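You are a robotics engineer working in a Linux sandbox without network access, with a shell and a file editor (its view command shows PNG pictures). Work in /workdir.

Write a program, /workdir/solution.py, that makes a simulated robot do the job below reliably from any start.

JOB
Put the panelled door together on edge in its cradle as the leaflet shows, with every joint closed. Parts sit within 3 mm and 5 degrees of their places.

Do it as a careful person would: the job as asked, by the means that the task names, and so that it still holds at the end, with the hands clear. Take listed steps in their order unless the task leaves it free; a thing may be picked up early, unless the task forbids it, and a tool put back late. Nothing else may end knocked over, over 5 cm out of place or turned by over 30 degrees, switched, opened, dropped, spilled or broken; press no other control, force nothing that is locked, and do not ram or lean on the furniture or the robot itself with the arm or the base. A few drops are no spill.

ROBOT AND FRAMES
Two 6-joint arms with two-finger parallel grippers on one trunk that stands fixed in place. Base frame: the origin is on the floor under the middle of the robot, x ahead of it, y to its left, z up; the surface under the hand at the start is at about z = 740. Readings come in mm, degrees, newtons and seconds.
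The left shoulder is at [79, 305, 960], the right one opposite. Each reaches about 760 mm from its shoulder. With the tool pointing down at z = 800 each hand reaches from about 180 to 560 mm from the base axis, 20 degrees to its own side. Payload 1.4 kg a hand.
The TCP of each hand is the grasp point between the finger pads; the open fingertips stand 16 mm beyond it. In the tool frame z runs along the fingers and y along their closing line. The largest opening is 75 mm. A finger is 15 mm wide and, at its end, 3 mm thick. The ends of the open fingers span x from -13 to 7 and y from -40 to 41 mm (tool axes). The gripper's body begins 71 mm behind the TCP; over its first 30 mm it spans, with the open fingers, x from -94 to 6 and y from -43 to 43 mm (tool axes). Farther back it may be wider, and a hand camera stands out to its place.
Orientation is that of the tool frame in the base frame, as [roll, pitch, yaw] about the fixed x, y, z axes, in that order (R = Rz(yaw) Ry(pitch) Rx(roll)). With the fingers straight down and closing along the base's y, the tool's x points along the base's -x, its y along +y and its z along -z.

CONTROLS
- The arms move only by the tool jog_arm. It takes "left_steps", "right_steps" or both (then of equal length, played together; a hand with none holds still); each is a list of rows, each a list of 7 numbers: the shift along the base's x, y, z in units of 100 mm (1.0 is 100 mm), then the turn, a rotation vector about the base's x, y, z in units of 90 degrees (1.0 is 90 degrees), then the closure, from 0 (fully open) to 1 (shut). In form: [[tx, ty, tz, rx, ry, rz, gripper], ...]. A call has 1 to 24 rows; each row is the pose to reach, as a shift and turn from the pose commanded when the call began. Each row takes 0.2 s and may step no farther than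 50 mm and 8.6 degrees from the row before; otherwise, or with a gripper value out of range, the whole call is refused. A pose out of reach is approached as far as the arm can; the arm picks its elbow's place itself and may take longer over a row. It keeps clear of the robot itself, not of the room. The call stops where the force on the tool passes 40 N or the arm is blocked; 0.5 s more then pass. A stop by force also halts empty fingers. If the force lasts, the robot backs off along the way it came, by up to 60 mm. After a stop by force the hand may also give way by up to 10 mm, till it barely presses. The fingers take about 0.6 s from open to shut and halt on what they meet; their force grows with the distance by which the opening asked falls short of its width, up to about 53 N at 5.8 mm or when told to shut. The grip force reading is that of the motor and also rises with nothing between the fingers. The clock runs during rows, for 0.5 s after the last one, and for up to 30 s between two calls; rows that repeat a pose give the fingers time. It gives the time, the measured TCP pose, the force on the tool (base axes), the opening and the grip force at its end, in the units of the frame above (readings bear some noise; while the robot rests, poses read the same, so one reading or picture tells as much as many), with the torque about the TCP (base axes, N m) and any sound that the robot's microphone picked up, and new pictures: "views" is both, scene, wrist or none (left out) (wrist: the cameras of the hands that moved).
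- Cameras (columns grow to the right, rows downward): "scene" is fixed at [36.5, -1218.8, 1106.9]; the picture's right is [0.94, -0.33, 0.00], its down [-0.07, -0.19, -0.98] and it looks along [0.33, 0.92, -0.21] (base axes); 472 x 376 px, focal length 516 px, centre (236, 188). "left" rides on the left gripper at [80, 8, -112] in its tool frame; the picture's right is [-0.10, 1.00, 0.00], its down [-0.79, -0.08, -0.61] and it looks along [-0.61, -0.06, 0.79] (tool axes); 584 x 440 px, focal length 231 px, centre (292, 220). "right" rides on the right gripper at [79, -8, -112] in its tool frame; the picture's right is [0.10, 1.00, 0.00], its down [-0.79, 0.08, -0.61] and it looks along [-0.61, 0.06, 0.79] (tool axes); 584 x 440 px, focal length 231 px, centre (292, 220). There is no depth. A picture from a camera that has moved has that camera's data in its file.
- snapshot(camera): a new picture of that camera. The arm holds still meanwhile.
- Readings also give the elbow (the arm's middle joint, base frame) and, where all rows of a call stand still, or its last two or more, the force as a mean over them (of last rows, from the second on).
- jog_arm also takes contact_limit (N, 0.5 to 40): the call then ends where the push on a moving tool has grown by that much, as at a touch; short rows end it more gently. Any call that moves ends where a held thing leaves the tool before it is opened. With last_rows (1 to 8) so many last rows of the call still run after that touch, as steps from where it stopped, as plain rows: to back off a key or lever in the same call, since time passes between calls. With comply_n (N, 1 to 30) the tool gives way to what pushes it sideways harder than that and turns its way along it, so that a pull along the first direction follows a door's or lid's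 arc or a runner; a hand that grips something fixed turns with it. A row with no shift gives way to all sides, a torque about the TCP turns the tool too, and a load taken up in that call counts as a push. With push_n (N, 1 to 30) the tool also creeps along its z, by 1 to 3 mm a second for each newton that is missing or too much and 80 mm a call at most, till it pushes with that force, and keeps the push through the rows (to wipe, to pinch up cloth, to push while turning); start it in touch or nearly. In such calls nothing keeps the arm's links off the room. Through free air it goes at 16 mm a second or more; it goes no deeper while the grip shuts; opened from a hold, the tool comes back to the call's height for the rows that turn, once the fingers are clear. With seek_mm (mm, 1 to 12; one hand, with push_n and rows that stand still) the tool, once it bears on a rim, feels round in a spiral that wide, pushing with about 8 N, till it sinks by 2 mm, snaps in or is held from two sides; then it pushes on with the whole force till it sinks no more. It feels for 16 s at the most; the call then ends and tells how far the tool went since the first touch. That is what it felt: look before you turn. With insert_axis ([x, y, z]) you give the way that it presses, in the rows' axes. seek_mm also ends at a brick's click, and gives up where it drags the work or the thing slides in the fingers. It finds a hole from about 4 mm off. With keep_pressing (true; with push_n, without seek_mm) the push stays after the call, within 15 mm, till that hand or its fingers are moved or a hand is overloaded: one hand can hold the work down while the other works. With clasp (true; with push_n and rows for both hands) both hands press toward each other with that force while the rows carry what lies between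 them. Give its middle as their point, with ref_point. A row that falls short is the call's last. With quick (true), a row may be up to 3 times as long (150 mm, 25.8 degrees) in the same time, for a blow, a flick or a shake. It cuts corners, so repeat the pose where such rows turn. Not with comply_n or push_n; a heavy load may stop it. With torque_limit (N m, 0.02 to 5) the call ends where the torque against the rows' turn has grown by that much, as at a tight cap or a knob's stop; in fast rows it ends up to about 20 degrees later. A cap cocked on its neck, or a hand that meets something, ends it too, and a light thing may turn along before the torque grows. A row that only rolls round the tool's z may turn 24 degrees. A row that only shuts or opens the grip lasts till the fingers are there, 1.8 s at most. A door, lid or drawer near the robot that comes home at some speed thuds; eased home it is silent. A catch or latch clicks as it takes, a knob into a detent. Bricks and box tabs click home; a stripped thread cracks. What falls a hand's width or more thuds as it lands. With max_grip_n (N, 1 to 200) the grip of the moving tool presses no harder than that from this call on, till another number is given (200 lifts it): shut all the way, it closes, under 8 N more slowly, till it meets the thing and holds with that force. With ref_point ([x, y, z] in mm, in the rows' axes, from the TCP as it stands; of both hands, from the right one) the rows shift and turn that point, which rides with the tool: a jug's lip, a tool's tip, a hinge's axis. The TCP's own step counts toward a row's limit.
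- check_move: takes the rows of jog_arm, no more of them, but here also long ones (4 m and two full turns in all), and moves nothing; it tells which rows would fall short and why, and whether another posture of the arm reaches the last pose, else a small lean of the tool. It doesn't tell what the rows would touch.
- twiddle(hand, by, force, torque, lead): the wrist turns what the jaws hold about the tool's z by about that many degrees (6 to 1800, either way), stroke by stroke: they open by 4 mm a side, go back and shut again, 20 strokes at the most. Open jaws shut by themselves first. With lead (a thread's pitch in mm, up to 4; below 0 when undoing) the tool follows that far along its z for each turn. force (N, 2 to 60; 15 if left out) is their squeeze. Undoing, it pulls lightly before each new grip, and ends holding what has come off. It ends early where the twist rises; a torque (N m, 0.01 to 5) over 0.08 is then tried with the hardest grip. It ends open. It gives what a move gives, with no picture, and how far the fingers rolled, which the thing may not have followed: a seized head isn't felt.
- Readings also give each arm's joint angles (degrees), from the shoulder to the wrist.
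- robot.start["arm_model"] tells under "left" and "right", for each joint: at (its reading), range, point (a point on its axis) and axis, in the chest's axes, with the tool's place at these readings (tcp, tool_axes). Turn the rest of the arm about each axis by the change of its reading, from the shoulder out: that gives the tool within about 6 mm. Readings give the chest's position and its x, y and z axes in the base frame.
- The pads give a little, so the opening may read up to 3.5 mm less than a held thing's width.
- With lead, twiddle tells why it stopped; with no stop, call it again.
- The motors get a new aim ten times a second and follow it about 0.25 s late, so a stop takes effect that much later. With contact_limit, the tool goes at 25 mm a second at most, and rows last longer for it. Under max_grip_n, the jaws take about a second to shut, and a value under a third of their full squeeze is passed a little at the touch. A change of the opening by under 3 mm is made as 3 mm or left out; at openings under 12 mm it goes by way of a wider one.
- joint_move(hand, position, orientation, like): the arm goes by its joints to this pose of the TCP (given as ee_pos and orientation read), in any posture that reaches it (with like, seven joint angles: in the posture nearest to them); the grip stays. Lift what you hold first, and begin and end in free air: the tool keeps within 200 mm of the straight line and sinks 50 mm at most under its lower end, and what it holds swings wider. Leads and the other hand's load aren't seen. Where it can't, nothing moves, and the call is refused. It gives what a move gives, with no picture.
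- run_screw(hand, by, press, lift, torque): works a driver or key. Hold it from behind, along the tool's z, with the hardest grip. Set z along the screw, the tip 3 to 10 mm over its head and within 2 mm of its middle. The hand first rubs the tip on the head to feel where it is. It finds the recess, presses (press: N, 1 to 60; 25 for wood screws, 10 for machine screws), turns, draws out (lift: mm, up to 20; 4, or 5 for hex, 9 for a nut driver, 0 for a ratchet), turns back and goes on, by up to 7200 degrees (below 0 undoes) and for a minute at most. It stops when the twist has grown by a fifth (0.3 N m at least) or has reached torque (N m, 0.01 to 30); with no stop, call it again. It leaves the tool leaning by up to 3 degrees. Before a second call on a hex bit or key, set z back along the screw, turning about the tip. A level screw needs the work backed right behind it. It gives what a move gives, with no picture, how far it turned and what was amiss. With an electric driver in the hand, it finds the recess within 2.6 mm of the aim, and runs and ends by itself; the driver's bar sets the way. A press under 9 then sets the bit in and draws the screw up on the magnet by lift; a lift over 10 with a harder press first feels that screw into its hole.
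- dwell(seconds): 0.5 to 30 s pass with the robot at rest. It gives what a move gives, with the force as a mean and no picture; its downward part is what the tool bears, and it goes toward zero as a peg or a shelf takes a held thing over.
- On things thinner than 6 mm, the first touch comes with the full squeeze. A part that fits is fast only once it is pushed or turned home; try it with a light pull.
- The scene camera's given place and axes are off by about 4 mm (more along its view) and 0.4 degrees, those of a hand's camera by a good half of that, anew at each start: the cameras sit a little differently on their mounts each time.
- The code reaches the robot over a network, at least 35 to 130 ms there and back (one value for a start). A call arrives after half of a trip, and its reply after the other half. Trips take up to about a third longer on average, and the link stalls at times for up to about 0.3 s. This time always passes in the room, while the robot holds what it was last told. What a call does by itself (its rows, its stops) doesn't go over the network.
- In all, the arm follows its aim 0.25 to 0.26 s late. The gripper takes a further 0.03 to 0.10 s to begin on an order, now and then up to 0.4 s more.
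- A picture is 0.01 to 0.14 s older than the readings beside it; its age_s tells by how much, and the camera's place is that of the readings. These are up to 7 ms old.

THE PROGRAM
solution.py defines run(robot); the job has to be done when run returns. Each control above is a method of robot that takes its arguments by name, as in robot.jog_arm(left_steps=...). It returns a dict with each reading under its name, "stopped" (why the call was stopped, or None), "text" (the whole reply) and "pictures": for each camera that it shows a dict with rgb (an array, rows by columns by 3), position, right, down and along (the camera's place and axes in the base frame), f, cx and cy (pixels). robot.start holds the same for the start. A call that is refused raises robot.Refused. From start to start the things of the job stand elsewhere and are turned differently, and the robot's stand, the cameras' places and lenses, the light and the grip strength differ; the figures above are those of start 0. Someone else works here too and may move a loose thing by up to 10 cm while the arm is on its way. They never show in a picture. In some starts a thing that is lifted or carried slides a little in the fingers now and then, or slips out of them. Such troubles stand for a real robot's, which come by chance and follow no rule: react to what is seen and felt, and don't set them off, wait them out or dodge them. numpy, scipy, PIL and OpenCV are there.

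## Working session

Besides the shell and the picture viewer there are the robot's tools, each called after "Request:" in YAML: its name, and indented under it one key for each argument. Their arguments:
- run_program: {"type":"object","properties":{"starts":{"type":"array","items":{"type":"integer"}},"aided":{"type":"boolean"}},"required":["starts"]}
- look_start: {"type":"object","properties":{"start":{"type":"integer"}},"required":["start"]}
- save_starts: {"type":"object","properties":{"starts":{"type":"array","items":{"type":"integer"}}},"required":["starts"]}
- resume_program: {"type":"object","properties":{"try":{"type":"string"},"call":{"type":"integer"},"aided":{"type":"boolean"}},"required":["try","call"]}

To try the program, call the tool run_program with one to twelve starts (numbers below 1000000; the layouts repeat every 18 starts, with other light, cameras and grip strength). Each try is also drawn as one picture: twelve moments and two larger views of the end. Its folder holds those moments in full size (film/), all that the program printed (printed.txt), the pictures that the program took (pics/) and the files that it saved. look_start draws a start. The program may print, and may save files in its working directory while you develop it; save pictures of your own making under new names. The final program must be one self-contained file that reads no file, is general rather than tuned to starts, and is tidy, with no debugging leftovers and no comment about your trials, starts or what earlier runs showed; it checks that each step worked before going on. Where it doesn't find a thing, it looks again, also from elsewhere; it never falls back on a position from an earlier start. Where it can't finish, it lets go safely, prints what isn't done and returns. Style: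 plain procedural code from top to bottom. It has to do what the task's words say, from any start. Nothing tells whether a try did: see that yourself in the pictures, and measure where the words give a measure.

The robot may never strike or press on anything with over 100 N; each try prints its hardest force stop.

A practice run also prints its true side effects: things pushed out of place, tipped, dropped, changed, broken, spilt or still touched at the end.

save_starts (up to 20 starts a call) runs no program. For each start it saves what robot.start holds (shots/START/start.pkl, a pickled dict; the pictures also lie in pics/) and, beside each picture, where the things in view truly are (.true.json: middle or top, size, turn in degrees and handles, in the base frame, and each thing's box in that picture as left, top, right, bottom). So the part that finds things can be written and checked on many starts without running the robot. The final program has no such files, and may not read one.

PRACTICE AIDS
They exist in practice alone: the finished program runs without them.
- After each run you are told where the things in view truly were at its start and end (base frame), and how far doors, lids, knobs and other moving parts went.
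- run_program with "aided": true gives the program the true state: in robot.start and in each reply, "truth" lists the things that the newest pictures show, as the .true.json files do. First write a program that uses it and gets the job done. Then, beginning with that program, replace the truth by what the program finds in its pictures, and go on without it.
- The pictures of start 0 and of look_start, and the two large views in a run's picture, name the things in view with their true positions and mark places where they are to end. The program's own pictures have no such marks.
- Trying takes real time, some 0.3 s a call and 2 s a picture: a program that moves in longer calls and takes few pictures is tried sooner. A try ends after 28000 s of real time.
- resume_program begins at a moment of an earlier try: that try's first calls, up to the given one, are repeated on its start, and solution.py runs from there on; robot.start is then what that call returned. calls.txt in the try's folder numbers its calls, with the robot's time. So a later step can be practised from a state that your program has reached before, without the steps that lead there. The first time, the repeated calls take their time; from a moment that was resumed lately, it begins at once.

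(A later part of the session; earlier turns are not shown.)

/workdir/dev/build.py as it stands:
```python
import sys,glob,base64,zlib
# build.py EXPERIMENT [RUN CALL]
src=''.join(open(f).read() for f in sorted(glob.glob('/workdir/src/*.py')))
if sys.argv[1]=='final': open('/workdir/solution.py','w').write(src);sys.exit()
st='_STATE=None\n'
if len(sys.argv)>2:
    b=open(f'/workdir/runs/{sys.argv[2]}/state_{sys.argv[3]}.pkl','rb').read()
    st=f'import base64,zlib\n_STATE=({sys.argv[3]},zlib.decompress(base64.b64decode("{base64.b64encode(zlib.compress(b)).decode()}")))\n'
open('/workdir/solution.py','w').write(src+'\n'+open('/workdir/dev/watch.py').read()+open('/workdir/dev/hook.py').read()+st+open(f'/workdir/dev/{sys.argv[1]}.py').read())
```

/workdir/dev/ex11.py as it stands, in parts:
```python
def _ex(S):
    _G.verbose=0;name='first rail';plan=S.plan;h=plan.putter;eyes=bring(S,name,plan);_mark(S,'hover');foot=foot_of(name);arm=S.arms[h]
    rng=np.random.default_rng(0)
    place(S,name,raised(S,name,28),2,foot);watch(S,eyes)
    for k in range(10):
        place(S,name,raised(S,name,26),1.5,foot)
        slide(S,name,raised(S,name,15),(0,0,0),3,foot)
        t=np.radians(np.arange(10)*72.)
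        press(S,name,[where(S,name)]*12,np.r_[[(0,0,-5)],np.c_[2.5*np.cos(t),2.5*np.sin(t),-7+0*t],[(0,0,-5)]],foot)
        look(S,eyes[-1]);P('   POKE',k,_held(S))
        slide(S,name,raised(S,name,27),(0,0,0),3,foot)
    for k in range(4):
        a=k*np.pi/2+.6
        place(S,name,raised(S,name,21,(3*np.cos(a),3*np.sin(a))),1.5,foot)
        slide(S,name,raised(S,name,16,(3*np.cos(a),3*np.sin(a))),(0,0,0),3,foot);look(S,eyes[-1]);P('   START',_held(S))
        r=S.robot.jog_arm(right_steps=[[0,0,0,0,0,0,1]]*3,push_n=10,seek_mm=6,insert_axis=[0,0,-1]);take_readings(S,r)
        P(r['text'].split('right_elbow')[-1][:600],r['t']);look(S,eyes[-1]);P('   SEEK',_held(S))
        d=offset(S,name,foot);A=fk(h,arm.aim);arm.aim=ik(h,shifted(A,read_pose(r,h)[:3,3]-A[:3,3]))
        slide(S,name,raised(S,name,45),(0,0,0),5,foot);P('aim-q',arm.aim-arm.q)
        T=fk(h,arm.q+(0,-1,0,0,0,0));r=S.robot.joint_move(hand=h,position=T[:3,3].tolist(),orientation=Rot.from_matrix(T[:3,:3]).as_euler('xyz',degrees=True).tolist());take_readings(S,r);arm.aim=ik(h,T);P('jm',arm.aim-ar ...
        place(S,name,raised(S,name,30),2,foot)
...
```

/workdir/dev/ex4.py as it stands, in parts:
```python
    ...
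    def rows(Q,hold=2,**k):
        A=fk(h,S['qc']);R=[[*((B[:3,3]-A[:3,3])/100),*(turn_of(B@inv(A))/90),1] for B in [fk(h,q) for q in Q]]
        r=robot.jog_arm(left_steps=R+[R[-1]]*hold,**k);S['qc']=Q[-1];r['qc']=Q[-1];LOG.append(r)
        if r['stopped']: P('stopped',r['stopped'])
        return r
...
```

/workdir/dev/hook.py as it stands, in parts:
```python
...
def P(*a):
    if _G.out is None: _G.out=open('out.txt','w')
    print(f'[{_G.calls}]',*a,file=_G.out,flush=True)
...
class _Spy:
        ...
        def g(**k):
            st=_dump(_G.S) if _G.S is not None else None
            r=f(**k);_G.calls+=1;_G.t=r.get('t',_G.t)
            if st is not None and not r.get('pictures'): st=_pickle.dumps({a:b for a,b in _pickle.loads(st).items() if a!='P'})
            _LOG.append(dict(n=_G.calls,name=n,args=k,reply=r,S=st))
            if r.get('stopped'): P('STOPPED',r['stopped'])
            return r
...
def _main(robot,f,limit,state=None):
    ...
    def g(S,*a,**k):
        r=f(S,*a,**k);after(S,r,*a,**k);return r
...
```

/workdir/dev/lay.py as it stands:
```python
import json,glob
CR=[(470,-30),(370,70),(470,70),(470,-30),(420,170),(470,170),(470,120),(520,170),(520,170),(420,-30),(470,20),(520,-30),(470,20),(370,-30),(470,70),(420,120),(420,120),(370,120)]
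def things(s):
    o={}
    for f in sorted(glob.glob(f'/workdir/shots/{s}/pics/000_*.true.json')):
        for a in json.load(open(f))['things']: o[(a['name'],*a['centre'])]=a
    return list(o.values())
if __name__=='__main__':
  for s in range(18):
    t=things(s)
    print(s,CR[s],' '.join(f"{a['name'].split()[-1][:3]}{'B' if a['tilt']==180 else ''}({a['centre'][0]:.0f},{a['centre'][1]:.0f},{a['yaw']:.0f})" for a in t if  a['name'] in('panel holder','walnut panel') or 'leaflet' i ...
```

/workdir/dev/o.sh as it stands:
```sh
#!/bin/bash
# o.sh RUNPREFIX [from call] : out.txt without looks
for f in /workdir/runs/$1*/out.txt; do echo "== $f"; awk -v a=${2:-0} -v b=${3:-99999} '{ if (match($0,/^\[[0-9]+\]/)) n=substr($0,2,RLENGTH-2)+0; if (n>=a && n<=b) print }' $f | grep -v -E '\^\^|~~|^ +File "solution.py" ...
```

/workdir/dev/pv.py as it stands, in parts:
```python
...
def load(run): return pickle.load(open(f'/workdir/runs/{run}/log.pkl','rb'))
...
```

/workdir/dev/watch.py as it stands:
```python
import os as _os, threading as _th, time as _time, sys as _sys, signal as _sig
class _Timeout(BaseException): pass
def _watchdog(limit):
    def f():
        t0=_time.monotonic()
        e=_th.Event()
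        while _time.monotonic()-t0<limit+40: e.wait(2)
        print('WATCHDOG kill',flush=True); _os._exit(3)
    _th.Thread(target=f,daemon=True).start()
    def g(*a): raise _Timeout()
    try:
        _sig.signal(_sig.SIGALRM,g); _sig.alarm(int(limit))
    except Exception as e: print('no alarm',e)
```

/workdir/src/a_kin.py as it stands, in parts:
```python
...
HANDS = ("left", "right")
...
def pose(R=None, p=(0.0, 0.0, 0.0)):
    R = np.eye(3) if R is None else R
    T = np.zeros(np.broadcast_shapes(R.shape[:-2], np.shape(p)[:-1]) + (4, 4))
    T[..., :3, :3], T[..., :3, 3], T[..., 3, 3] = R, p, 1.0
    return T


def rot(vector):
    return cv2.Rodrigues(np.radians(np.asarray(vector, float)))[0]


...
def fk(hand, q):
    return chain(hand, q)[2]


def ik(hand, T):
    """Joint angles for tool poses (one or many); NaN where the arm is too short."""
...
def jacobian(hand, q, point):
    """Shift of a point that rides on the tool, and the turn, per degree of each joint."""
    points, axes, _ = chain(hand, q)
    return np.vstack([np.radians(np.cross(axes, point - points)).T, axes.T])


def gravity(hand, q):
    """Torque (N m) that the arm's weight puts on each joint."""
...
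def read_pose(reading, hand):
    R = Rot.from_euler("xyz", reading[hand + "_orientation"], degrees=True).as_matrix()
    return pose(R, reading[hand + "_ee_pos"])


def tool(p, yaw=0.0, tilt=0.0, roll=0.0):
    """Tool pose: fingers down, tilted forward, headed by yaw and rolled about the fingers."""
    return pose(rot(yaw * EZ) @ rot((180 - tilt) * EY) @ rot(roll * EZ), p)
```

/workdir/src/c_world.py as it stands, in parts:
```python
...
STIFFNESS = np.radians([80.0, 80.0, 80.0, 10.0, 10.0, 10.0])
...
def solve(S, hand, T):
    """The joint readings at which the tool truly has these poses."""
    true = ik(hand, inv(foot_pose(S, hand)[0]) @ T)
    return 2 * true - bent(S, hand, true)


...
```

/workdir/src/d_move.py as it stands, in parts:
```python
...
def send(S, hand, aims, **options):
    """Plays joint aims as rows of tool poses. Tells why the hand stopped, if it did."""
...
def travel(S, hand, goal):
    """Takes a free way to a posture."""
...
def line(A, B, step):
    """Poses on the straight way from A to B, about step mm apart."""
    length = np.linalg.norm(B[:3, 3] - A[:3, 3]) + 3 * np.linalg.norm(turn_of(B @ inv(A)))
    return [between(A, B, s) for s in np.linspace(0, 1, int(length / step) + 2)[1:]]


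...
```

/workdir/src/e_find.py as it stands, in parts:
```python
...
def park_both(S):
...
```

Request:
resume_program:
  try: "018_start35"
  call: 94

```text
start 35: the program ran to its end; ended at 368 s after 141 calls; force stops 0; side effects: door rail a is still touched; picture: runs/020_start35/film.png
truly, at the start (base frame, mm): ash stile middle [325.0, 594.0, 758.0], turned -154.0 degrees; ash stile middle [334.0, 349.0, 758.0], turned 21.0 degrees; ash rail middle [344.0, -100.0, 750.0], turned -99.0 degrees; ash rail middle [367.0, -304.0, 750.0], turned -125.0 degrees; ash muntin middle [389.0, -184.0, 750.0], turned -78.0 degrees; walnut panel middle [532.0, -141.0, 823.0], turned -88.0 degrees; walnut panel middle [584.0, -139.0, 823.0], turned -88.0 degrees; leaflet middle [680.0, 229.0, 873.0], turned -96.0 degrees
truly, at the end (base frame, mm): ash stile middle [370.0, 120.0, 770.0], turned 90.0 degrees; ash stile middle [334.0, 349.0, 758.0], turned 21.0 degrees; ash rail middle [370.0, 242.0, 883.0], turned -89.0 degrees; ash rail middle [367.0, -304.0, 750.0], turned -125.0 degrees; ash muntin middle [389.0, -184.0, 750.0], turned -78.0 degrees; walnut panel middle [532.0, -141.0, 823.0], turned -88.0 degrees; walnut panel middle [584.0, -139.0, 823.0], turned -88.0 degrees; leaflet middle [680.0, 229.0, 873.0], turned -96.0 degrees; model drawer middle [339.0, 745.0, 760.0], turned -90.0 degrees; model drawer middle [226.0, 745.0, 760.0], turned -87.0 degrees; model drawer middle [452.0, 745.0, 760.0], turned -93.0 degrees; panel holder middle [558.0, -140.0, 752.0], turned -88.0 degrees
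```

```bash
cd /workdir; W=330 dev/o.sh 020 90 | sed 's/first rail//; s/w=35.6//; s/  */ /g' | cut -c1-260
```

```text
== /workdir/runs/020_start35/out.txt
[98] MARK hover t=143.4 cpu=1 real=8
[102] place d=[-0.66 -1.54 28.84] turn=[-0.23 0.11 0.03] F=[ 1.15 5.46 -0.6 ] 
[104] watch d=[-0.69 0.51 30.92] turn=[0.21 0.18 0.26] F=[ 1.15 5.46 -0.6 ] 
[108] place d=[ 0.68 0.52 31.82] turn=[ 0.43 -0.2 -0.05] F=[-0.54 -1.83 -0.07] 
[109] press [0. 0. 0.] d=[ 0.12 -1.66 18.29] turn=[-0.28 0.13 -0.2 ] F=[-1.06 -3.51 1.08] 
[110] press [ 0. 0. -5.] d=[-1.29 -2.15 3.28] turn=[ 0.16 1.05 -0.44] F=[2. 7.1 1.5] 
[111] POKE 0 d=[-0.09 -1.23 3.83] turn=[ 0.41 0.89 -0.26] F=[2. 7.1 1.5] 
[112] press [0. 0. 0.] d=[-0.42 -0.28 11.58] turn=[ 0.25 0.9 -0.17] F=[ 1.05 1.76 -4.09] 
[116] place d=[ 2.12 -4.4 22.52] turn=[-0.88 -0.07 -0.47] F=[ 2.19 9.45 -1.58] 
[117] press [0. 0. 0.] d=[ 3.26 -1.37 17.84] turn=[ 0.15 -0.46 -0.47] F=[1.67 7.99 0.67] 
[118] press [ 0. 0. -5.] d=[ 4.18 -1.52 17.74] turn=[ 0.58 -1.19 -0.76] F=[ 0.8 -0.8 5.1] 
[119] POKE 1 d=[ 3.57 -1.77 18.25] turn=[ 0.48 -1.06 -0.66] F=[ 0.8 -0.8 5.1] 
[120] press [0. 0. 0.] d=[ 0.43 -6.44 19.97] turn=[-1.16 -0.21 -0.43] F=[-0.52 -5.28 -2.48] 
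[124] place d=[ 0.97 -1.26 29.71] turn=[-0.26 -0.31 -0.29] F=[-1.02 -8.02 -1.57] 
[125] press [0. 0. 0.] d=[ 0.81 2.31 25.31] turn=[ 0.81 -0.47 -0.08] F=[0.43 2.41 1. ] 
[126] press [ 0. 0. -5.] d=[-1.69 0.39 18.27] turn=[0.16 0.25 0.34] F=[0.8 0.8 4.2] 
[127] POKE 2 d=[-1.24 0.72 18.45] turn=[0.25 0.26 0.43] F=[0.8 0.8 4.2] 
[128] press [0. 0. 0.] d=[-1.69 1.82 24.42] turn=[0.18 0.44 0.53] F=[ 0.07 -4.39 -1.67] 
[132] place d=[-0.87 -1.12 26.54] turn=[-0.29 0.1 0.1 ] F=[ 0.12 -2.7 -0.82] 
[133] press [0. 0. 0.] d=[ 1.06 5.13 27.38] turn=[ 1.35 -0.4 0.07] F=[0.78 3.34 0.93] 
[134] press [ 0. 0. -5.] d=[-1.85 0.18 2.82] turn=[0.65 0.58 0.12] F=[ 3.3 11.3 1.1] 
[135] POKE 3 d=[-1.22 0.2 2.7 ] turn=[0.68 0.35 0.13] F=[ 3.3 11.3 1.1] 
[136] press [0. 0. 0.] d=[-1.36 0.5 16.29] turn=[0.24 0.43 0.16] F=[ 0.36 -1.42 -4.2 ] 
[140] place d=[-0.13 -2.42 22.97] turn=[-0.59 0.08 0.04] F=[-0.5 -4.38 -2.14] 
[141] press [0. 0. 0.] d=[ 1.78 4.08 24.41] turn=[ 1.11 -0.44 0.05] F=[0.74 3.2 0.33] 
[142] press [ 0. 0. -5.] d=[-2.34 0.1 3.68] turn=[0.24 1. 0.28] F=[ 2.3 3.1 -0.1] 
[143] POKE 4 d=[-1.47 0.15 4.08] turn=[0.28 0.94 0.25] F=[ 2.3 3.1 -0.1] 
[144] press [0. 0. 0.] d=[-0.37 -2.49 23.1 ] turn=[-0.29 0.5 -0.28] F=[ 0.51 -1.79 -3.41] 
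[146] place d=[ 1.19 -0.69 25.94] turn=[ 0.2 -0.04 -0.29] F=[-0.19 -4.69 -2.17] 
[147] press [0. 0. 0.] d=[ 2.18 2.61 26.22] turn=[ 1.11 -0.36 -0.2 ] F=[0.09 1.26 0.49] 
[148] press [ 0. 0. -5.] d=[-2.16 0.06 18.85] turn=[-0.38 1.09 0.68] F=[0.1 0.5 3. ] 
[149] POKE 5 d=[-2.42 -0.21 18.75] turn=[-0.46 1.23 0.73] F=[0.1 0.5 3. ] 
[150] press [0. 0. 0.] d=[ 0.86 2.81 29.25] turn=[0.77 0.13 0.19] F=[ 1.83 6.44 -2.18] 
[154] place d=[ 1.08 0.6 29.34] turn=[ 0.29 -0.02 -0.1 ] F=[-0.55 -5.96 -0.42] 
[155] press [0. 0. 0.] d=[ 2.24 4.72 31.03] turn=[ 1.51 -0.34 -0.22] F=[0.47 0.33 1.22] 
[156] press [ 0. 0. -5.] d=[ 0.01 -3.38 17.04] turn=[-0.55 0.15 -0.47] F=[ 0.2 -7.4 1.7] 
[157] POKE 6 d=[ 0.34 -3.29 17.47] turn=[-0.51 0.04 -0.4 ] F=[ 0.2 -7.4 1.7] 
[158] press [0. 0. 0.] d=[ 0.09 1.83 28.67] turn=[ 0.26 -0.14 -0.14] F=[ 1.01 3.81 -2. ] 
[162] place d=[ 0.18 0.77 24.44] turn=[ 0.1 -0.21 -0.03] F=[ 2.27 11.31 -1.59] 
[163] press [0. 0. 0.] d=[ 0.59 2.12 20.56] turn=[ 0.68 -0.38 0.01] F=[0.47 5.4 0.2 ] 
[164] press [ 0. 0. -5.] d=[-0.51 2.8 18.19] turn=[ 0.72 -0.03 0.31] F=[1.4 8.5 5.3] 
[165] POKE 7 d=[-1.52 2.5 18.03] turn=[0.6 0.1 0.36] F=[1.4 8.5 5.3] 
[166] press [0. 0. 0.] d=[-2.25 0.79 19.78] turn=[0.01 0.44 0.37] F=[-0.83 -6.19 -2.37] 
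[170] place d=[-0.29 -0.1 28.05] turn=[-0.21 -0.07 0.03] F=[-0.09 -3.6 -3.11] 
[171] press [0. 0. 0.] d=[-0.02 0.94 20.01] turn=[ 0.41 -0.21 0.05] F=[0.56 5.84 0.15] 
[172] press [ 0. 0. -5.] d=[-0.08 0.62 18.11] turn=[ 0.71 -0.27 -0.09] F=[0.1 1.6 4.2] 
[173] POKE 8 d=[-0.44 0.73 17.96] turn=[ 0.75 -0.32 -0.05] F=[0.1 1.6 4.2] 
[174] press [0. 0. 0.] d=[-1.58 -1.87 26.01] turn=[-0.36 0.2 -0.02] F=[-1.22 -5.86 -2.1 ] 
[178] place d=[-0.38 0.57 28.79] turn=[ 0.16 -0.01 0.03] F=[-0.37 -0.31 -0.96] 
[179] press [0. 0. 0.] d=[-0.28 0.59 20.75] turn=[ 0.54 -0.1 0.09] F=[0.13 4.19 0.94] 
[180] press [ 0. 0. -5.] d=[-2.11 -0.41 17.89] turn=[0.32 0.4 0.18] F=[ -2. -10.2 3.6] 
[181] POKE 9 d=[-1.85 -0.26 18.17] turn=[0.38 0.45 0.16] F=[ -2. -10.2 3.6] 
[182] press [0. 0. 0.] d=[-2. -1.18 22.83] turn=[-0.14 0.54 0.12] F=[-1.11 -7.42 -1.83] 
[186] place d=[ 2.67 5.35 26.58] turn=[ 0.77 -0.37 0.05] F=[-0.8 -0.94 0.79] 
[187] press [0. 0. 0.] d=[ 2.48 2.08 18.33] turn=[ 0.08 -0.29 0.1 ] F=[-0.05 3.01 1.37] 
[188] START d=[ 2.51 2.19 19. ] turn=[ 0.14 -0.35 0.1 ] F=[-0.05 3.01 1.37] 
[189] STOPPED stopped in row 3 (right hand): it sank and bears again, or is held from two sides; the commanded pose is now the measured one
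[189] : [138.9, -41.0, 1043.1]
right joints allow a turn about the tool's z of: [70.0, -20.0]
the right tool went since the first touch: [6.1, -4.4, -14.5]
chest position: [-0.1, -0.0, 960.0]
chest axes: [[1.0, 0.0, 0.0], [0.0, 1.0, 0.0], [0.0, 0.0, 1.0]]
stopped in row 3 (right hand): it sank and bears again, or is held from two sides; the commanded pose is now the measured one 278.4
[190] SEEK d=[16.35 3.24 5.19] turn=[ 2.96 -4.31 -2.74] F=[-1.87 -1.69 5.3 ] 
[191] press [0. 0. 0.] d=[10.11 -5.65 33.38] turn=[ 1.43 -3.65 -2.99] F=[ 0.78 -1.54 -3.88] 
[191] aim-q [-0.29 -1.04 -6.44 7.39 -4.44 -0.71]
[192] jm [ 0.04 -1.14 0.27 -0.46 0.01 -0.13] 281.4
[196] place d=[-0.58 -0.85 31.8 ] turn=[-0.09 0.14 0.09] F=[-1.31 -4.1 0.85] 
[200] place d=[-0.34 2.62 19. ] turn=[ 0.12 -0.13 -0.18] F=[ 0.96 0.7 -1.68] 
[201] press [0. 0. 0.] d=[-0.37 2.39 17.9 ] turn=[ 0.2 -0.53 -0.34] F=[ 1.6 6.41 -0.25] 
[202] START d=[-0.05 2.44 18.36] turn=[ 0.25 -0.7 -0.34] F=[ 1.6 6.41 -0.25] 
[203] STOPPED stopped in row 3 (right hand): it sank and bears again, or is held from two sides; the commanded pose is now the measured one
[203] : [138.1, -42.1, 1047.0]
right joints allow a turn about the tool's z of: [70.0, -30.0]
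the right tool went since the first touch: [12.4, 0.7, -13.9]
chest position: [-0.1, -0.0, 960.0]
chest axes: [[1.0, 0.0, 0.0], [0.0, 1.0, 0.0], [0.0, 0.0, 1.0]]
stopped in row 3 (right hand): it sank and bears again, or is held from two sides; the commanded pose is now the measured one 303.6
[204] SEEK d=[16.95 9.59 5.07] turn=[ 5.08 -4.76 -2.3 ] F=[-1.66 2.52 6.05] 
[205] press [0. 0. 0.] d=[ 8.23 -6.66 30.6 ] turn=[ 1.4 -3.65 -2.38] F=[ 0.38 -1.99 -3.74] 
[205] aim-q [-0.21 0.17 -9.75 10.77 -4.68 -0.03]
[206] jm [ 0.05 -0.92 -0.24 0.03 0.09 0.05] 306.7
[208] place d=[-0.57 -0.2 31.55] turn=[-0.19 -0.04 0.02] F=[ -2.74 -11.95 -0.14] 
[211] place d=[-2.15 -2.94 21.53] turn=[-0.38 -0.02 -0.03] F=[-0.47 -7.18 -1.77] 
[212] press [0. 0. 0.] d=[-1.82 0.09 18.08] turn=[ 0.52 -0.24 0.08] F=[0.36 2.62 1.35] 
[213] START d=[-1.27 0.34 18.94] turn=[ 0.62 -0.64 0.01] F=[0.36 2.62 1.35] 
[214] STOPPED stopped in row 3 (right hand): it sank and bears again, or is held from two sides; the commanded pose is now the measured one
[214] : [141.9, -44.9, 1050.1]
right joints allow a turn about the tool's z of: [70.0, -30.0]
the right tool went since the first touch: [18.7, -1.1, -13.8]
chest position: [-0.1, -0.0, 960.0]
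chest axes: [[1.0, 0.0, 0.0], [0.0, 1.0, 0.0], [0.0, 0.0, 1.0]]
stopped in row 3 (right hand): it sank and bears again, or is held from two sides; the commanded pose is now the measured one 324.1
[215] SEEK d=[22.64 8.5 5.06] turn=[ 4.58 -3.88 -1.23] F=[-2.85 -1.12 6.55] 
[216] press [0. 0. 0.] d=[ 7.76 0.89 20.04] turn=[ 2.8 -3.18 -1.71] F=[ 1.81 0.04 -2.76] 
[216] aim-q [ -0.22 1.32 -11.01 12.86 -3.67 0.59]
[217] jm [ 0.04 -0.92 -0.28 0.23 0.02 0.13] 327.1
[221] place d=[-0.61 2.42 34.18] turn=[ 0.16 -0. 0.24] F=[ -1.54 -10.34 -0.82] 
[225] place d=[ 0.71 -3.93 18.65] turn=[-0.53 0.22 0.07] F=[-0.35 1.71 -1.98] 
[226] press [0. 0. 0.] d=[ 0.45 -4.08 17.19] turn=[-0.4 0.27 -0. ] F=[-0.99 0.75 0.77] 
[227] START d=[ 0.95 -3.76 17.22] turn=[-0.29 0.15 -0. ] F=[-0.99 0.75 0.77] 
[228] : [131.9, -49.0, 1067.8]
right joints allow a turn about the tool's z of: [70.0, -50.0]
the right tool went since the first touch: [0.9, -3.5, -1.7]
chest position: [-0.2, -0.1, 960.0]
chest axes: [[1.0, 0.0, 0.0001], [0.0, 1.0, 0.0001], [-0.0001, -0.0001, 1.0]] 358.8
[229] SEEK d=[ 9.63 7.04 16.47] turn=[ 8.5 -5.82 -3.08] F=[-4.48 -1.58 8.24] 
[230] press [0. 0. 0.] d=[ 5.6 7.93 16.39] turn=[ 7.6 -4.13 -1.91] F=[ 1.51 -2.1 2.59] 
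[230] aim-q [ -0.63 3.63 -18.68 21.33 -4. -1.97]
[231] jm [ 0.06 -1.03 0.35 -0.51 -0.49 -0.47] 361.9
[235] place d=[-0.07 -0.17 27.04] turn=[-0.11 0.17 -0.06] F=[ 0.24 2.54 -0.4 ] 
[235] MARK end t=367.8 cpu=3 real=121
```

```bash
cd /workdir; cat > dev/t13.py <<'E'
exec(open('/workdir/dev/base.py').read())
L=pickle.load(open(f'runs/{sys.argv[1]}/log.pkl','rb'));h=sys.argv[2]
for i,l in enumerate(L):
    if not int(sys.argv[3])<=l['n']<=int(sys.argv[4]): continue
    if l['name']=='jog_arm' and h+'_steps' in l['args']:
        a=pickle.loads(l['S'])['arms'][h];r=np.array(l['args'][h+'_steps'][-1]);A=fk(h,a.aim);R=l['reply']
        aim=ik(h,pose(rot(r[3:6]*90)@A[:3,:3],A[:3,3]+r[:3]*100));q=ik(h,read_pose(R,h))
        J=jacobian(h,q,fk(h,q)[:3,3]);F=np.array(R.get(h+'_mean force') or R[h+'_force']);M=np.array(R[h+'_torque'])
        tau=-(np.degrees(J[:3]).T@F/1000+J[3:].T@M)
        print(l['n'],len(l['args'][h+'_steps']),'daim',(aim-a.aim).round(1),'dq',(q-a.q).round(1),'aim-q',(aim-q).round(1),'tau/k',(tau/STIFFNESS).round(1))
E
python3 dev/t13.py 020_start35 right 95 160 | sed 's/  */ /g; s/\[ /[/g; s/\. /.0 /g'; python3 - <<'E'
import pickle
L=pickle.load(open('/workdir/runs/020_start35/log.pkl','rb'))
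print([l for l in L if l['n']==125][0]['reply']['text'])
E
```

```text
95 23 daim [45.9 19.0 -44.7 -31.9 76.2 14.9] dq [46.5 19.0 -50.1 -25.9 73.7 14.1] aim-q [-0.3 -1.7 4.1 -4.6 1.8 0.2] tau/k [1.3 -1.0 -1.6 -11.5 -4.6 3.2]
99 5 daim [-0.6 -1.2 3.2 -2.7 1.5 0.6] dq [-0.4 -0.5 5.7 -5.7 1.5 0.2] aim-q [-0.4 -2.6 2.0 -1.7 1.6 0.5] tau/k [-1.5 0.0 0.8 6.8 6.4 -1.7]
100 3 daim [-0.2 -0.3 0.1 0.2 -0.0 0.1] dq [-0.1 -0.1 0.6 0.1 0.2 0.2] aim-q [-0.5 -2.7 1.4 -1.5 1.5 0.4] tau/k [-1.7 -0.1 1.0 9.0 8.1 -2.3]
101 4 daim [-0.0 -0.2 -1.2 -0.1 0.0 0.0 ] dq [-0.0 -0.9 -0.2 -0.5 0.1 0.0 ] aim-q [-0.5 -2.1 0.5 -1.1 1.4 0.4] tau/k [-1.8 -0.1 1.0 9.0 8.3 -2.5]
102 3 daim [-0.0 1.4 1.2 1.7 0.0 0.0 ] dq [0.0 -0.1 0.6 0.4 -0.1 0.1] aim-q [-0.5 -0.5 1.1 0.2 1.5 0.4] tau/k [-0.8 0.1 0.6 5.0 3.9 -1.5]
105 3 daim [0.1 0.6 -1.3 -0.1 0.3 0.1] dq [-0.0 0.0 -0.1 0.4 0.4 0.4] aim-q [-0.4 -0.0 -0.0 -0.3 1.4 0.1] tau/k [0.5 -0.4 -0.6 -3.8 -1.3 1.0 ]
106 3 daim [0.0 0.2 -0.1 -1.8 -0.1 -0.8] dq [-0.0 -0.3 0.6 -1.6 -0.1 -0.3] aim-q [-0.4 0.4 -0.8 -0.5 1.4 -0.4] tau/k [-0.5 0.2 0.3 1.4 1.8 -0.3]
107 4 daim [0.0 0.3 -0.4 1.9 -0.0 -0.2] dq [0.0 0.3 -0.7 0.9 0.0 -0.1] aim-q [-0.4 0.4 -0.5 0.5 1.3 -0.4] tau/k [0.0 -0.2 -0.2 -1.0 -0.0 -0.3]
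108 3 daim [0.0 0.3 -0.0 -0.0 -0.0 0.0 ] dq [-0.0 -0.0 0.1 -0.1 -0.0 -0.0 ] aim-q [-0.4 0.8 -0.7 0.6 1.3 -0.4] tau/k [0.2 -0.1 -0.2 -1.4 -0.4 0.0 ]
109 5 daim [0.0 1.0 2.0 -3.3 -0.0 0.9] dq [-0.0 1.4 -0.1 -0.2 -0.0 0.6] aim-q [-0.4 0.4 1.4 -2.5 1.3 -0.1] tau/k [0.3 0.1 -0.3 -3.3 -1.9 1.4]
110 12 daim [-0.1 2.0 0.5 4.1 -3.1 0.5] dq [-0.1 1.1 0.5 -0.3 -1.0 1.5] aim-q [-0.3 1.3 1.5 1.9 -0.8 -1.2] tau/k [-0.8 1.2 1.5 7.8 2.3 -1.8]
112 6 daim [0.5 -3.8 -3.8 0.9 2.9 -0.6] dq [0.1 -0.2 -1.6 1.5 0.2 -0.3] aim-q [0.1 -2.3 -0.8 1.3 2.0 -1.5] tau/k [-0.0 -1.5 -0.6 0.5 3.5 -1.0 ]
113 5 daim [0.1 -0.0 0.2 -0.5 0.2 -0.1] dq [-0.0 -0.1 0.2 -0.2 -0.1 -0.2] aim-q [0.2 -2.1 -0.7 1.0 2.2 -1.4] tau/k [-0.7 -0.9 0.1 4.4 5.1 -2.0 ]
114 5 daim [0.1 -0.4 -0.2 0.2 0.2 -0.3] dq [0.0 -0.6 0.0 -0.1 0.1 -1.0 ] aim-q [0.2 -2.0 -0.9 1.2 2.4 -0.6] tau/k [-1.2 -0.4 0.7 7.4 7.0 -2.7]
115 4 daim [0.1 -0.2 -0.2 0.2 0.3 0.8] dq [0.0 0.2 -1.0 2.1 0.9 0.1] aim-q [0.2 -2.3 -0.1 -0.7 1.8 0.1] tau/k [0.8 -1.3 -0.9 -2.8 0.4 0.3]
116 4 daim [0.1 -0.2 1.4 -2.2 0.0 0.1] dq [0.0 -0.1 0.2 -0.8 0.3 0.2] aim-q [0.3 -2.4 1.2 -2.1 1.4 -0.0 ] tau/k [-1.2 -0.1 0.9 7.6 6.5 -1.9]
117 5 daim [0.1 1.8 1.3 -2.1 -1.5 0.1] dq [0.1 -0.1 1.7 -2.8 0.1 -0.1] aim-q [0.3 -0.5 0.8 -1.4 -0.1 0.2] tau/k [-1.1 0.8 1.2 7.1 4.5 -1.5]
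118 12 daim [-0.1 1.9 1.3 2.6 -2.8 -0.2] dq [0.1 -0.4 1.6 -1.7 0.3 -0.2] aim-q [0.1 1.8 0.5 2.9 -3.2 0.2] tau/k [0.4 2.1 1.2 2.2 -4.0 0.5]
120 6 daim [0.2 -2.4 -4.0 1.3 2.5 -0.0 ] dq [0.1 0.1 -1.5 3.3 -0.1 0.2] aim-q [0.2 -0.7 -2.0 0.9 -0.6 -0.1] tau/k [1.0 -1.4 -1.3 -5.7 -1.8 1.0 ]
121 4 daim [0.0 -0.0 0.3 -0.5 0.3 0.1] dq [0.0 -0.1 0.1 -0.2 -0.1 -0.0 ] aim-q [0.2 -0.6 -1.8 0.5 -0.2 0.1] tau/k [1.0 -1.2 -1.2 -5.8 -2.2 1.2]
122 4 daim [0.0 0.0 -0.5 0.1 -0.2 0.0 ] dq [-0.0 -0.1 -1.5 0.3 -0.0 -0.1] aim-q [0.2 -0.5 -0.8 0.4 -0.4 0.2] tau/k [1.1 -1.1 -1.2 -6.0 -2.9 1.1]
123 3 daim [-0.0 0.1 0.1 0.0 -0.2 -0.0 ] dq [0.0 -0.0 -0.0 0.1 0.0 0.1] aim-q [0.2 -0.5 -0.7 0.3 -0.6 0.1] tau/k [-0.2 -0.3 0.2 2.5 1.9 -0.7]
124 3 daim [0.0 0.1 0.0 0.0 -0.2 0.0 ] dq [-0.0 0.3 -0.7 0.9 -0.2 0.1] aim-q [0.2 -0.7 0.0 -0.6 -0.7 0.1] tau/k [1.4 -1.1 -1.4 -7.8 -4.1 1.8]
125 5 daim [0.0 0.7 2.6 -3.8 -0.2 0.1] dq [0.1 -0.3 1.8 -2.6 -0.2 0.0 ] aim-q [0.2 0.4 0.8 -1.8 -0.7 0.1] tau/k [-0.3 0.5 0.5 1.9 0.4 0.2]
126 12 daim [0.0 1.1 1.1 3.0 -2.9 -0.1] dq [0.0 0.2 0.9 -0.1 -0.9 -0.1] aim-q [0.2 1.3 1.0 1.3 -2.7 0.2] tau/k [0.1 1.8 1.1 2.7 -2.4 0.3]
128 5 daim [-0.0 -1.7 -4.0 1.4 4.1 0.2] dq [-0.1 0.1 -1.7 1.7 0.2 0.1] aim-q [0.2 -0.4 -1.3 1.0 1.3 0.2] tau/k [1.0 -0.9 -0.9 -4.2 -1.5 0.5]
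129 3 daim [-0.1 0.0 0.3 -0.5 0.3 0.1] dq [0.0 0.1 -0.4 0.9 0.1 0.2] aim-q [0.1 -0.5 -0.6 -0.3 1.5 0.1] tau/k [1.3 -1.3 -1.5 -7.9 -2.8 1.8]
130 3 daim [0.0 0.0 -0.0 -1.7 0.3 0.0 ] dq [-0.0 -0.1 0.1 -1.0 0.1 -0.1] aim-q [0.2 -0.4 -0.7 -1.0 1.7 0.3] tau/k [0.3 -0.6 -0.6 -2.9 -0.0 1.0 ]
131 3 daim [-0.0 0.0 -0.1 1.8 0.2 -0.0 ] dq [-0.0 0.0 -0.3 0.3 0.3 0.0 ] aim-q [0.1 -0.4 -0.4 0.6 1.5 0.2] tau/k [1.0 -0.8 -1.0 -5.5 -2.3 1.3]
132 3 daim [-0.0 0.1 1.2 0.1 0.1 0.0 ] dq [0.0 -0.2 0.4 0.6 0.2 -0.0 ] aim-q [0.1 -0.2 0.4 0.1 1.5 0.3] tau/k [0.6 -0.5 -0.5 -2.4 -0.6 0.4]
133 5 daim [0.0 0.8 0.9 -3.5 0.0 0.1] dq [-0.0 0.2 0.2 -1.9 0.1 0.2] aim-q [0.1 0.5 1.1 -1.4 1.4 0.2] tau/k [-0.5 0.5 0.6 2.9 1.8 -0.2]
134 12 daim [0.0 1.3 0.7 3.0 -3.2 -0.1] dq [-0.2 0.9 3.0 -2.0 -0.9 0.8] aim-q [0.4 0.8 -1.2 3.5 -0.8 -0.7] tau/k [-1.2 1.4 2.0 11.6 4.9 -2.8]
136 5 daim [-0.2 -3.1 -3.8 1.9 2.7 -0.4] dq [-0.1 -0.3 -2.7 3.2 0.2 -0.3] aim-q [0.2 -1.9 -2.3 2.2 1.7 -0.8] tau/k [0.4 -1.7 -1.1 -2.2 2.2 -0.7]
137 4 daim [-0.1 -0.0 0.3 -0.5 0.2 -0.2] dq [-0.0 -0.1 -0.5 0.8 0.1 -0.7] aim-q [0.2 -1.9 -1.5 0.8 1.8 -0.2] tau/k [0.7 -1.6 -1.2 -3.8 0.6 0.2]
138 4 daim [0.0 -0.1 -0.2 0.1 0.2 0.9] dq [-0.0 -0.4 -0.1 0.4 0.2 0.1] aim-q [0.2 -1.5 -1.6 0.6 1.8 0.6] tau/k [-0.7 -0.8 0.2 4.8 5.4 -1.5]
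139 3 daim [0.0 1.4 -0.2 0.0 0.1 0.1] dq [0.0 0.0 0.3 -0.3 0.2 0.0 ] aim-q [0.2 -0.2 -2.1 0.9 1.8 0.7] tau/k [-0.9 -0.2 0.5 5.2 4.8 -1.5]
140 3 daim [0.0 0.1 -0.4 0.2 0.0 0.1] dq [0.0 0.2 -0.3 0.1 0.1 0.1] aim-q [0.2 -0.3 -2.2 0.9 1.7 0.8] tau/k [0.7 -1.2 -1.1 -4.9 -0.7 1.0 ]
141 5 daim [0.0 0.7 2.1 -3.3 0.0 0.2] dq [0.0 -0.0 0.3 -2.1 0.0 0.1] aim-q [0.2 0.4 -0.4 -0.3 1.7 0.8] tau/k [-0.4 0.3 0.4 2.5 2.0 -0.3]
142 12 daim [-0.0 1.4 1.0 2.4 -3.1 -0.3] dq [-0.1 1.2 1.2 -0.2 -1.3 1.0 ] aim-q [0.2 0.7 -0.6 2.2 -0.1 -0.5] tau/k [0.2 0.3 0.5 3.4 0.2 -0.6]
144 5 daim [0.0 -3.4 -3.6 1.7 2.8 -0.3] dq [-0.0 -0.8 -2.7 3.9 1.0 0.1] aim-q [0.3 -1.9 -1.5 -0.0 1.7 -1.0 ] tau/k [0.5 -1.4 -0.9 -2.3 1.6 -0.3]
145 3 daim [-0.0 -0.0 1.5 -2.1 0.2 0.0 ] dq [0.0 -0.5 1.0 -2.0 0.4 -0.3] aim-q [0.3 -1.4 -1.1 -0.2 1.5 -0.6] tau/k [-1.4 -0.1 1.0 9.0 7.3 -2.6]
146 3 daim [0.1 1.4 -1.4 1.9 -1.4 -0.3] dq [0.0 0.2 -0.4 0.7 -0.2 -0.3] aim-q [0.3 -0.3 -2.1 1.0 0.2 -0.7] tau/k [1.0 -1.1 -1.0 -4.4 -1.6 0.4]
147 5 daim [0.1 0.7 2.3 -3.5 -0.1 -0.1] dq [0.0 -0.3 0.8 -1.7 -0.0 -0.2] aim-q [0.3 0.7 -0.5 -0.8 0.2 -0.6] tau/k [-0.2 0.2 0.2 1.0 0.5 0.0 ]
148 12 daim [-0.1 1.1 1.0 3.1 -3.1 0.0 ] dq [-0.0 0.7 -0.6 1.6 -1.6 -0.3] aim-q [0.3 1.2 1.0 0.6 -1.3 -0.2] tau/k [-0.0 1.3 0.8 2.0 -1.9 -0.1]
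150 6 daim [0.1 -3.1 -3.3 -1.2 4.4 0.7] dq [0.0 -0.8 -0.2 -0.5 1.3 0.1] aim-q [0.3 -1.2 -2.1 -0.0 1.8 0.3] tau/k [-0.7 -0.5 0.3 4.7 5.2 -1.4]
151 3 daim [0.0 1.2 0.1 1.4 0.3 0.1] dq [0.0 0.2 -0.3 0.9 0.3 0.0 ] aim-q [0.3 -0.1 -1.7 0.5 1.8 0.4] tau/k [0.7 -1.0 -0.9 -4.1 -0.7 0.6]
152 3 daim [0.1 0.1 1.2 -1.8 0.1 0.0 ] dq [0.0 0.1 -0.3 0.1 0.1 0.2] aim-q [0.3 -0.2 -0.1 -1.4 1.8 0.3] tau/k [1.7 -1.1 -1.5 -9.5 -4.4 2.7]
153 3 daim [0.1 0.0 0.2 -0.2 0.0 0.0 ] dq [0.0 -0.1 0.2 -0.2 0.1 0.0 ] aim-q [0.4 -0.0 -0.0 -1.4 1.8 0.3] tau/k [1.0 -0.8 -1.0 -6.1 -2.3 1.8]
154 3 daim [0.1 0.0 0.1 -0.1 0.0 -0.0 ] dq [0.0 0.0 -0.0 0.0 0.0 0.] aim-q [0.4 -0.0 0.1 -1.5 1.8 0.2] tau/k [1.0 -0.6 -0.9 -6.0 -2.7 2.0 ]
155 5 daim [0.1 0.7 1.4 -2.1 0.0 0.0 ] dq [0.0 -0.0 0.1 -1.1 0.1 0.3] aim-q [0.5 0.7 1.4 -2.5 1.8 -0.1] tau/k [0.1 0.4 0.3 0.3 0.1 0.5]
156 12 daim [-0.1 1.3 -0.3 4.1 -3.2 0.2] dq [0.1 1.1 0.3 1.0 0.1 0.3] aim-q [0.2 1.0 0.8 0.6 -1.4 -0.2] tau/k [1.6 0.2 -0.5 -5.4 -6.0 1.8]
158 5 daim [0.2 -3.1 -2.7 0.1 1.5 -0.8] dq [0.1 -0.2 -2.0 1.2 0.1 -0.4] aim-q [0.3 -1.9 0.1 -0.5 0.0 -0.6] tau/k [-0.4 -0.5 0.1 3.1 2.9 -1.4]
159 3 daim [-0.0 -0.0 1.4 -1.7 0.2 -0.2] dq [0.0 -0.1 0.7 -1.2 -0.0 -0.4] aim-q [0.3 -1.8 0.7 -1.0 0.2 -0.4] tau/k [-0.9 -0.0 0.8 7.0 4.7 -2.0 ]
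160 3 daim [-0.0 -0.2 0.2 1.7 -0.0 0.0 ] dq [0.0 -0.1 0.9 -0.0 0.0 -0.1] aim-q [0.2 -1.9 -0.0 0.7 0.2 -0.3] tau/k [-1.5 0.1 1.2 10.2 7.0 -3.2]
t: 180.9
left_ee_pos: [306.3, 434.5, 893.8]
left_orientation: [-176.3, 48.2, 171.5]
left_force: [0.8, 1.6, 0.2]
left_mean force: [1.19, 2.16, 0.3]
left_torque: [-0.03, 0.06, 0.04]
left_width: 33.8
left_finger_force: 0.0
left_joint angles: [-45.8, -12.9, 0.0, 144.1, 19.0, 50.0, -44.9]
left_elbow: [33.0, 272.0, 1217.2]
right_ee_pos: [359.2, 244.3, 869.0]
right_orientation: [-178.4, 69.0, -176.2]
right_force: [0.1, 1.9, 0.7]
right_mean force: [0.43, 2.41, 1.0]
right_torque: [-0.16, -0.02, -0.01]
right_width: 35.6
right_finger_force: 55.8
right_joint angles: [73.5, 68.5, 0.0, 42.1, 29.9, 152.3, 46.4]
right_elbow: [135.1, -45.2, 1057.0]
right joints allow a turn about the tool's z of: [70.0, -20.0]
chest position: [-0.1, -0.0, 960.0]
chest axes: [[1.0, 0.0, 0.0], [0.0, 1.0, 0.0], [0.0, 0.0, 1.0]]
```

```bash
cd /workdir; cat > dev/t15.py <<'E'
exec(open('/workdir/dev/base.py').read())
q=np.array([73.5,68.5,42.1,29.9,152.3,46.4]);J=jacobian('right',q,fk('right',q)[:3,3])
print(J)
for w in(1,.3,.1):
    M=np.vstack([np.degrees(J[:3])/1000,J[3:]*w]);u,s,v=np.linalg.svd(M);print(w,s.round(3),v[-1],v[-2])
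L=pickle.load(open('runs/020_start35/log.pkl','rb'))
l=L[0];a=pickle.loads(l['S'])['arms']['right'];A=fk('right',a.aim)
for r in np.array(l['args']['right_steps']): print(ik('right',pose(rot(r[3:6]*90)@A[:3,:3],A[:3,3]+r[:3]*100)))
print(l['reply']['text'][300:])
E
python3 dev/t15.py; cat runs/020*/calls.txt | sed -n 93,104p | cut -c1-150
```

```text
[[ -9.5   -0.45  -0.93  -0.78   1.35  -0.03]
 [  5.22  -1.52  -3.14  -2.64  -1.93   0.77]
 [  0.   -10.24  -5.96  -1.58   1.78  -0.01]
 [  0.    -0.96  -0.96  -0.96  -0.22   0.93]
 [  0.     0.28   0.28   0.28  -0.74   0.03]
 [  1.     0.     0.     0.    -0.64  -0.36]]
1 [2.04 1.4  0.78 0.4  0.19 0.05] [ 0.02  0.38 -0.79  0.47  0.02  0.06] [-0.26  0.32 -0.26 -0.61 -0.17 -0.6 ]
0.3 [0.88 0.72 0.35 0.23 0.13 0.03] [-0.01 -0.33  0.72 -0.58 -0.03 -0.16] [-0.06  0.34 -0.4  -0.5   0.01 -0.68]
0.1 [0.74 0.64 0.21 0.09 0.07 0.01] [-0.   -0.29  0.66 -0.65 -0.03 -0.23] [ 0.09  0.34 -0.35 -0.3   0.47 -0.67]
[29.45 45.38 83.63 63.79 78.38 29.46]
[31.39 42.44 81.74 64.26 79.8  28.78]
[33.32 39.5  79.86 64.74 81.21 28.1 ]
[35.26 36.56 77.97 65.22 82.62 27.41]
[35.26 36.56 77.97 65.22 82.62 27.41]
[37.1  39.54 74.78 61.69 86.56 29.41]
[38.95 40.42 71.58 59.77 90.5  30.32]
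[40.8  41.3  68.38 57.84 94.44 31.23]
[42.65 42.18 65.19 55.91 98.38 32.14]
[ 44.5   43.07  61.99  53.99 102.32  33.05]
[ 46.35  43.95  58.79  52.06 106.26  33.96]
[ 48.19  44.83  55.6   50.14 110.2   34.87]
[ 48.19  44.83  55.6   50.14 110.2   34.87]
[ 51.8   48.01  53.47  47.46 116.12  36.33]
[ 55.4   51.18  51.34  44.79 122.04  37.78]
[ 59.01  54.35  49.21  42.11 127.96  39.23]
[ 62.61  57.52  47.08  39.44 133.88  40.69]
[ 66.22  60.69  44.95  36.77 139.79  42.14]
[ 69.82  63.86  42.82  34.09 145.71  43.59]
[ 73.43  67.04  40.7   31.42 151.63  45.04]
[ 73.43  67.04  40.7   31.42 151.63  45.04]
[ 73.43  67.04  40.7   31.42 151.63  45.04]
[ 73.43  67.04  40.7   31.42 151.63  45.04]
9.9, 289.0, 1222.0]
right_ee_pos: [354.2, 248.3, 885.7]
right_orientation: [-174.4, 66.8, -170.3]
right_force: [-2.7, -10.7, -0.1]
right_mean force: [-2.44, -10.96, -0.76]
right_torque: [-0.08, 0.11, 0.07]
right_width: 35.6
right_finger_force: 55.2
right_joint angles: [73.7, 68.8, 0.0, 36.4, 36.2, 149.9, 44.9]
right_elbow: [135.2, -45.0, 1055.9]
right joints allow a turn about the tool's z of: [70.0, -10.0]
chest position: [-0.1, -0.0, 960.0]
chest axes: [[1.0, 0.0, 0.0], [0.0, 1.0, 0.0], [0.0, 0.0, 1.0]]
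93 133.4 s jog_arm
94 133.6 s snapshot
95 139.2 s jog_arm
96 139.3 s snapshot
97 143.4 s jog_arm
98 143.5 s snapshot
99 145.2 s jog_arm
100 146.4 s jog_arm
101 147.8 s jog_arm
102 149.0 s jog_arm
103 149.1 s snapshot
104 149.3 s snapshot
```

```bash
cd /workdir; cat > dev/t16.py <<'E'
exec(open('/workdir/dev/base.py').read())
D=[]
for f in sorted(glob.glob('runs/0[01]*/log.pkl')):
    try: L=pickle.load(open(f,'rb'))
    except Exception: continue
    if not L or not isinstance(L[0],dict): continue
    for l in L:
        if l['name']!='jog_arm' or l['reply']['stopped'] or 'out of reach' in l['reply']['text']: continue
        for h in HANDS:
            if h+'_steps' not in l['args']: continue
            a=pickle.loads(l['S'])['arms'][h];A=fk(h,a.aim);rows=np.array(l['args'][h+'_steps'])
            if len(rows)<8 or np.abs(rows[-1]-rows[-2]).max()>1e-6: continue
            Q=np.array([ik(h,pose(rot(r[3:6]*90)@A[:3,:3],A[:3,3]+r[:3]*100)) for r in rows]);q=ik(h,read_pose(l['reply'],h))
            v=Q[-1]-Q[-6];J=jacobian(h,q,fk(h,q)[:3,3]);sm=np.linalg.svd(np.vstack([np.degrees(J[:3])/1000,J[3:]*.1]))[1][-1]
            D.append((f.split('/')[1],h,Q[-1]-q,v,gravity(h,q),sm,q,a.holds is not None))
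print(len(D))
E_=np.array([d[2] for d in D]);V=np.array([d[3] for d in D]);G=np.array([d[4] for d in D]);sm=np.array([d[5] for d in D])
print('smin pct',np.percentile(sm,[0,10,50,90]).round(3))
for j in range(6):
    k=np.abs(V[:,j])>1.5;s=np.sign(V[k,j]);g=G[k,j]
    A=np.c_[np.ones(k.sum()),g,s,s*np.abs(g),np.clip(V[k,j],-15,15)/10];c=np.linalg.lstsq(A,E_[k,j],rcond=None)[0];r=E_[k,j]-A@c
    print(j,k.sum(),'const,g,side,side*|g|,v',c,'rms',r.std().round(2),'g range',g.min().round(1),g.max().round(1),'rms weak',r[sm[k]<.03].std().round(2),(sm[k]<.03).sum())
E
python3 dev/t16.py 2>&1 | grep -v Warn
```

```text
Traceback (most recent call last):
  File "/workdir/dev/t16.py", line 8, in <module>
    if l['name']!='jog_arm' or l['reply']['stopped'] or 'out of reach' in l['reply']['text']: continue
       ~^^^^^^^^
KeyError: 'name'
```

```bash
cd /workdir; sed -i "s/if not L or not isinstance(L\[0\],dict): continue/if not L or not isinstance(L[0],dict) or 'name' not in L[0]: continue/" dev/t16.py; python3 dev/t16.py 2>&1 | grep -v Warn
```

```text
183
smin pct [0.01 0.04 0.05 0.06]
0 157 const,g,side,side*|g|,v [-1.02  0.   -1.18  0.    1.73] rms 7.17 g range 0.0 0.0 rms weak 7.19 7
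1 155 const,g,side,side*|g|,v [ 1.48 -0.38  1.37 -0.03 -0.66] rms 4.2 g range 1.8 14.3 rms weak 8.36 9
2 147 const,g,side,side*|g|,v [ 0.01 -0.1  -0.74  0.7  -4.37] rms 4.79 g range 3.2 6.7 rms weak 9.08 7
3 142 const,g,side,side*|g|,v [ 1.33 -2.3   4.23 -2.92 -2.65] rms 2.51 g range -0.6 1.6 rms weak 2.66 9
4 117 const,g,side,side*|g|,v [-0.04  3.41  1.31  4.85 -1.23] rms 1.49 g range -0.4 0.5 rms weak 0.41 8
5 138 const,g,side,side*|g|,v [-0.15 35.06 -5.01 -8.69  8.87] rms 5.85 g range -0.1 0.1 rms weak 1.72 6
```

```bash
cd /workdir; cat > dev/ex12.py <<'E'
def _ex(S):
    _G.verbose=0;D=[];h='right';arm=S.arms[h]
    park_both(S)
    for T in (tool((400,-200,950),10,30),tool((420,0,960),0,70),tool((370,240,960),0,70)):
        travel(S,h,solve(S,h,T));a0=arm.aim.copy();P('posture',arm.q,gravity(h,arm.q))
        sg=np.array([1,-1,1,-1,1,-1.]);st=np.array([.1,.3,.3,.25,.25,.25])
        for k in list(range(1,13))+list(range(11,-13,-1))+list(range(-11,9)):
            send(S,h,[a0+sg*st*k]*2);D.append((k,arm.aim.copy(),arm.q.copy()));P(k,(arm.q-a0)*sg/st)
    _pickle.dump(D,open('d.pkl','wb'))
def run(robot): _main(robot,_ex,300,_STATE)
E
python3 dev/build.py ex12
```

```text
(no output)
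```

Request:
run_program:
  starts: [35]

```text
start 35: the program ran to its end; ended at 128 s after 116 calls; force stops 0; side effects: none; picture: runs/021_start35/film.png
truly, at the start (base frame, mm): ash stile middle [325.0, 594.0, 758.0], turned -154.0 degrees; ash stile middle [334.0, 349.0, 758.0], turned 21.0 degrees; ash rail middle [344.0, -100.0, 750.0], turned -99.0 degrees; ash rail middle [367.0, -304.0, 750.0], turned -125.0 degrees; ash muntin middle [389.0, -184.0, 750.0], turned -78.0 degrees; walnut panel middle [532.0, -141.0, 823.0], turned -88.0 degrees; walnut panel middle [584.0, -139.0, 823.0], turned -88.0 degrees; leaflet middle [680.0, 229.0, 873.0], turned -96.0 degrees
truly, at the end (base frame, mm): ash stile middle [325.0, 594.0, 758.0], turned -154.0 degrees; ash stile middle [334.0, 349.0, 758.0], turned 21.0 degrees; ash rail middle [344.0, -100.0, 750.0], turned -99.0 degrees; ash rail middle [367.0, -304.0, 750.0], turned -125.0 degrees; ash muntin middle [389.0, -184.0, 750.0], turned -78.0 degrees; walnut panel middle [532.0, -141.0, 823.0], turned -88.0 degrees; walnut panel middle [584.0, -139.0, 823.0], turned -88.0 degrees; panel holder middle [558.0, -140.0, 752.0], turned -88.0 degrees; model drawer middle [226.0, 745.0, 760.0], turned -87.0 degrees; leaflet middle [680.0, 229.0, 873.0], turned -96.0 degrees; model drawer middle [339.0, 745.0, 760.0], turned -90.0 degrees; model drawer middle [452.0, 745.0, 760.0], turned -93.0 degrees
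EXC NoWay('there is no free way for the right hand')
```

```bash
cd /workdir; python3 - <<'E'
import pickle,numpy as np,cv2
D=pickle.load(open('runs/021_start35/log.pkl','rb'))
import re
rows=[l for l in open('runs/021_start35/out.txt')]
print([r for r in rows if 'posture' in r])
A=[];
for r in rows:
    m=re.match(r'\[\d+\] (-?\d+) \[(.*)\]',r)
    if m: A.append([float(m[1])]+[float(x) for x in m[2].split()])
A=np.array(A);st=[.1,.3,.3,.25,.25,.25];n=56
im=np.full((2*300,6*300,3),255,np.uint8)
for p in range(len(A)//n):
    B=A[p*n:(p+1)*n]
    for j in range(6):
        o=np.array([j*300+150,p*300+150]);f=lambda x,y:tuple((o+np.array([x,-y])*11).astype(int).tolist())
        cv2.line(im,f(-13,-13),f(13,13),(200,200,200));cv2.putText(im,f'J{j+1} step {st[j]}',f(-13,11),0,.5,(0,0,0))
        for a,b in zip(B,B[1:]): cv2.line(im,f(a[0],a[j+1]),f(b[0],b[j+1]),(0,0,200));cv2.circle(im,f(b[0],b[j+1]),2,(200,0,0),-1)
cv2.imwrite('dev/s.png',im)
E
```

```text
['[3] posture [ 17.24   0.75 112.94  36.57  93.35   6.37] [ 0.    6.13  6.02  0.75 -0.02 -0.  ]\n', '[60] posture [ 54.18  14.91 116.53  -9.91 139.41  25.67] [ 0.    8.2   5.94  1.21 -0.23 -0.  ]\n', "    travel(S,h,solve(S,h,T));a0=arm.aim.copy();P('posture',arm.q,gravity(h,arm.q))\n"]
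```

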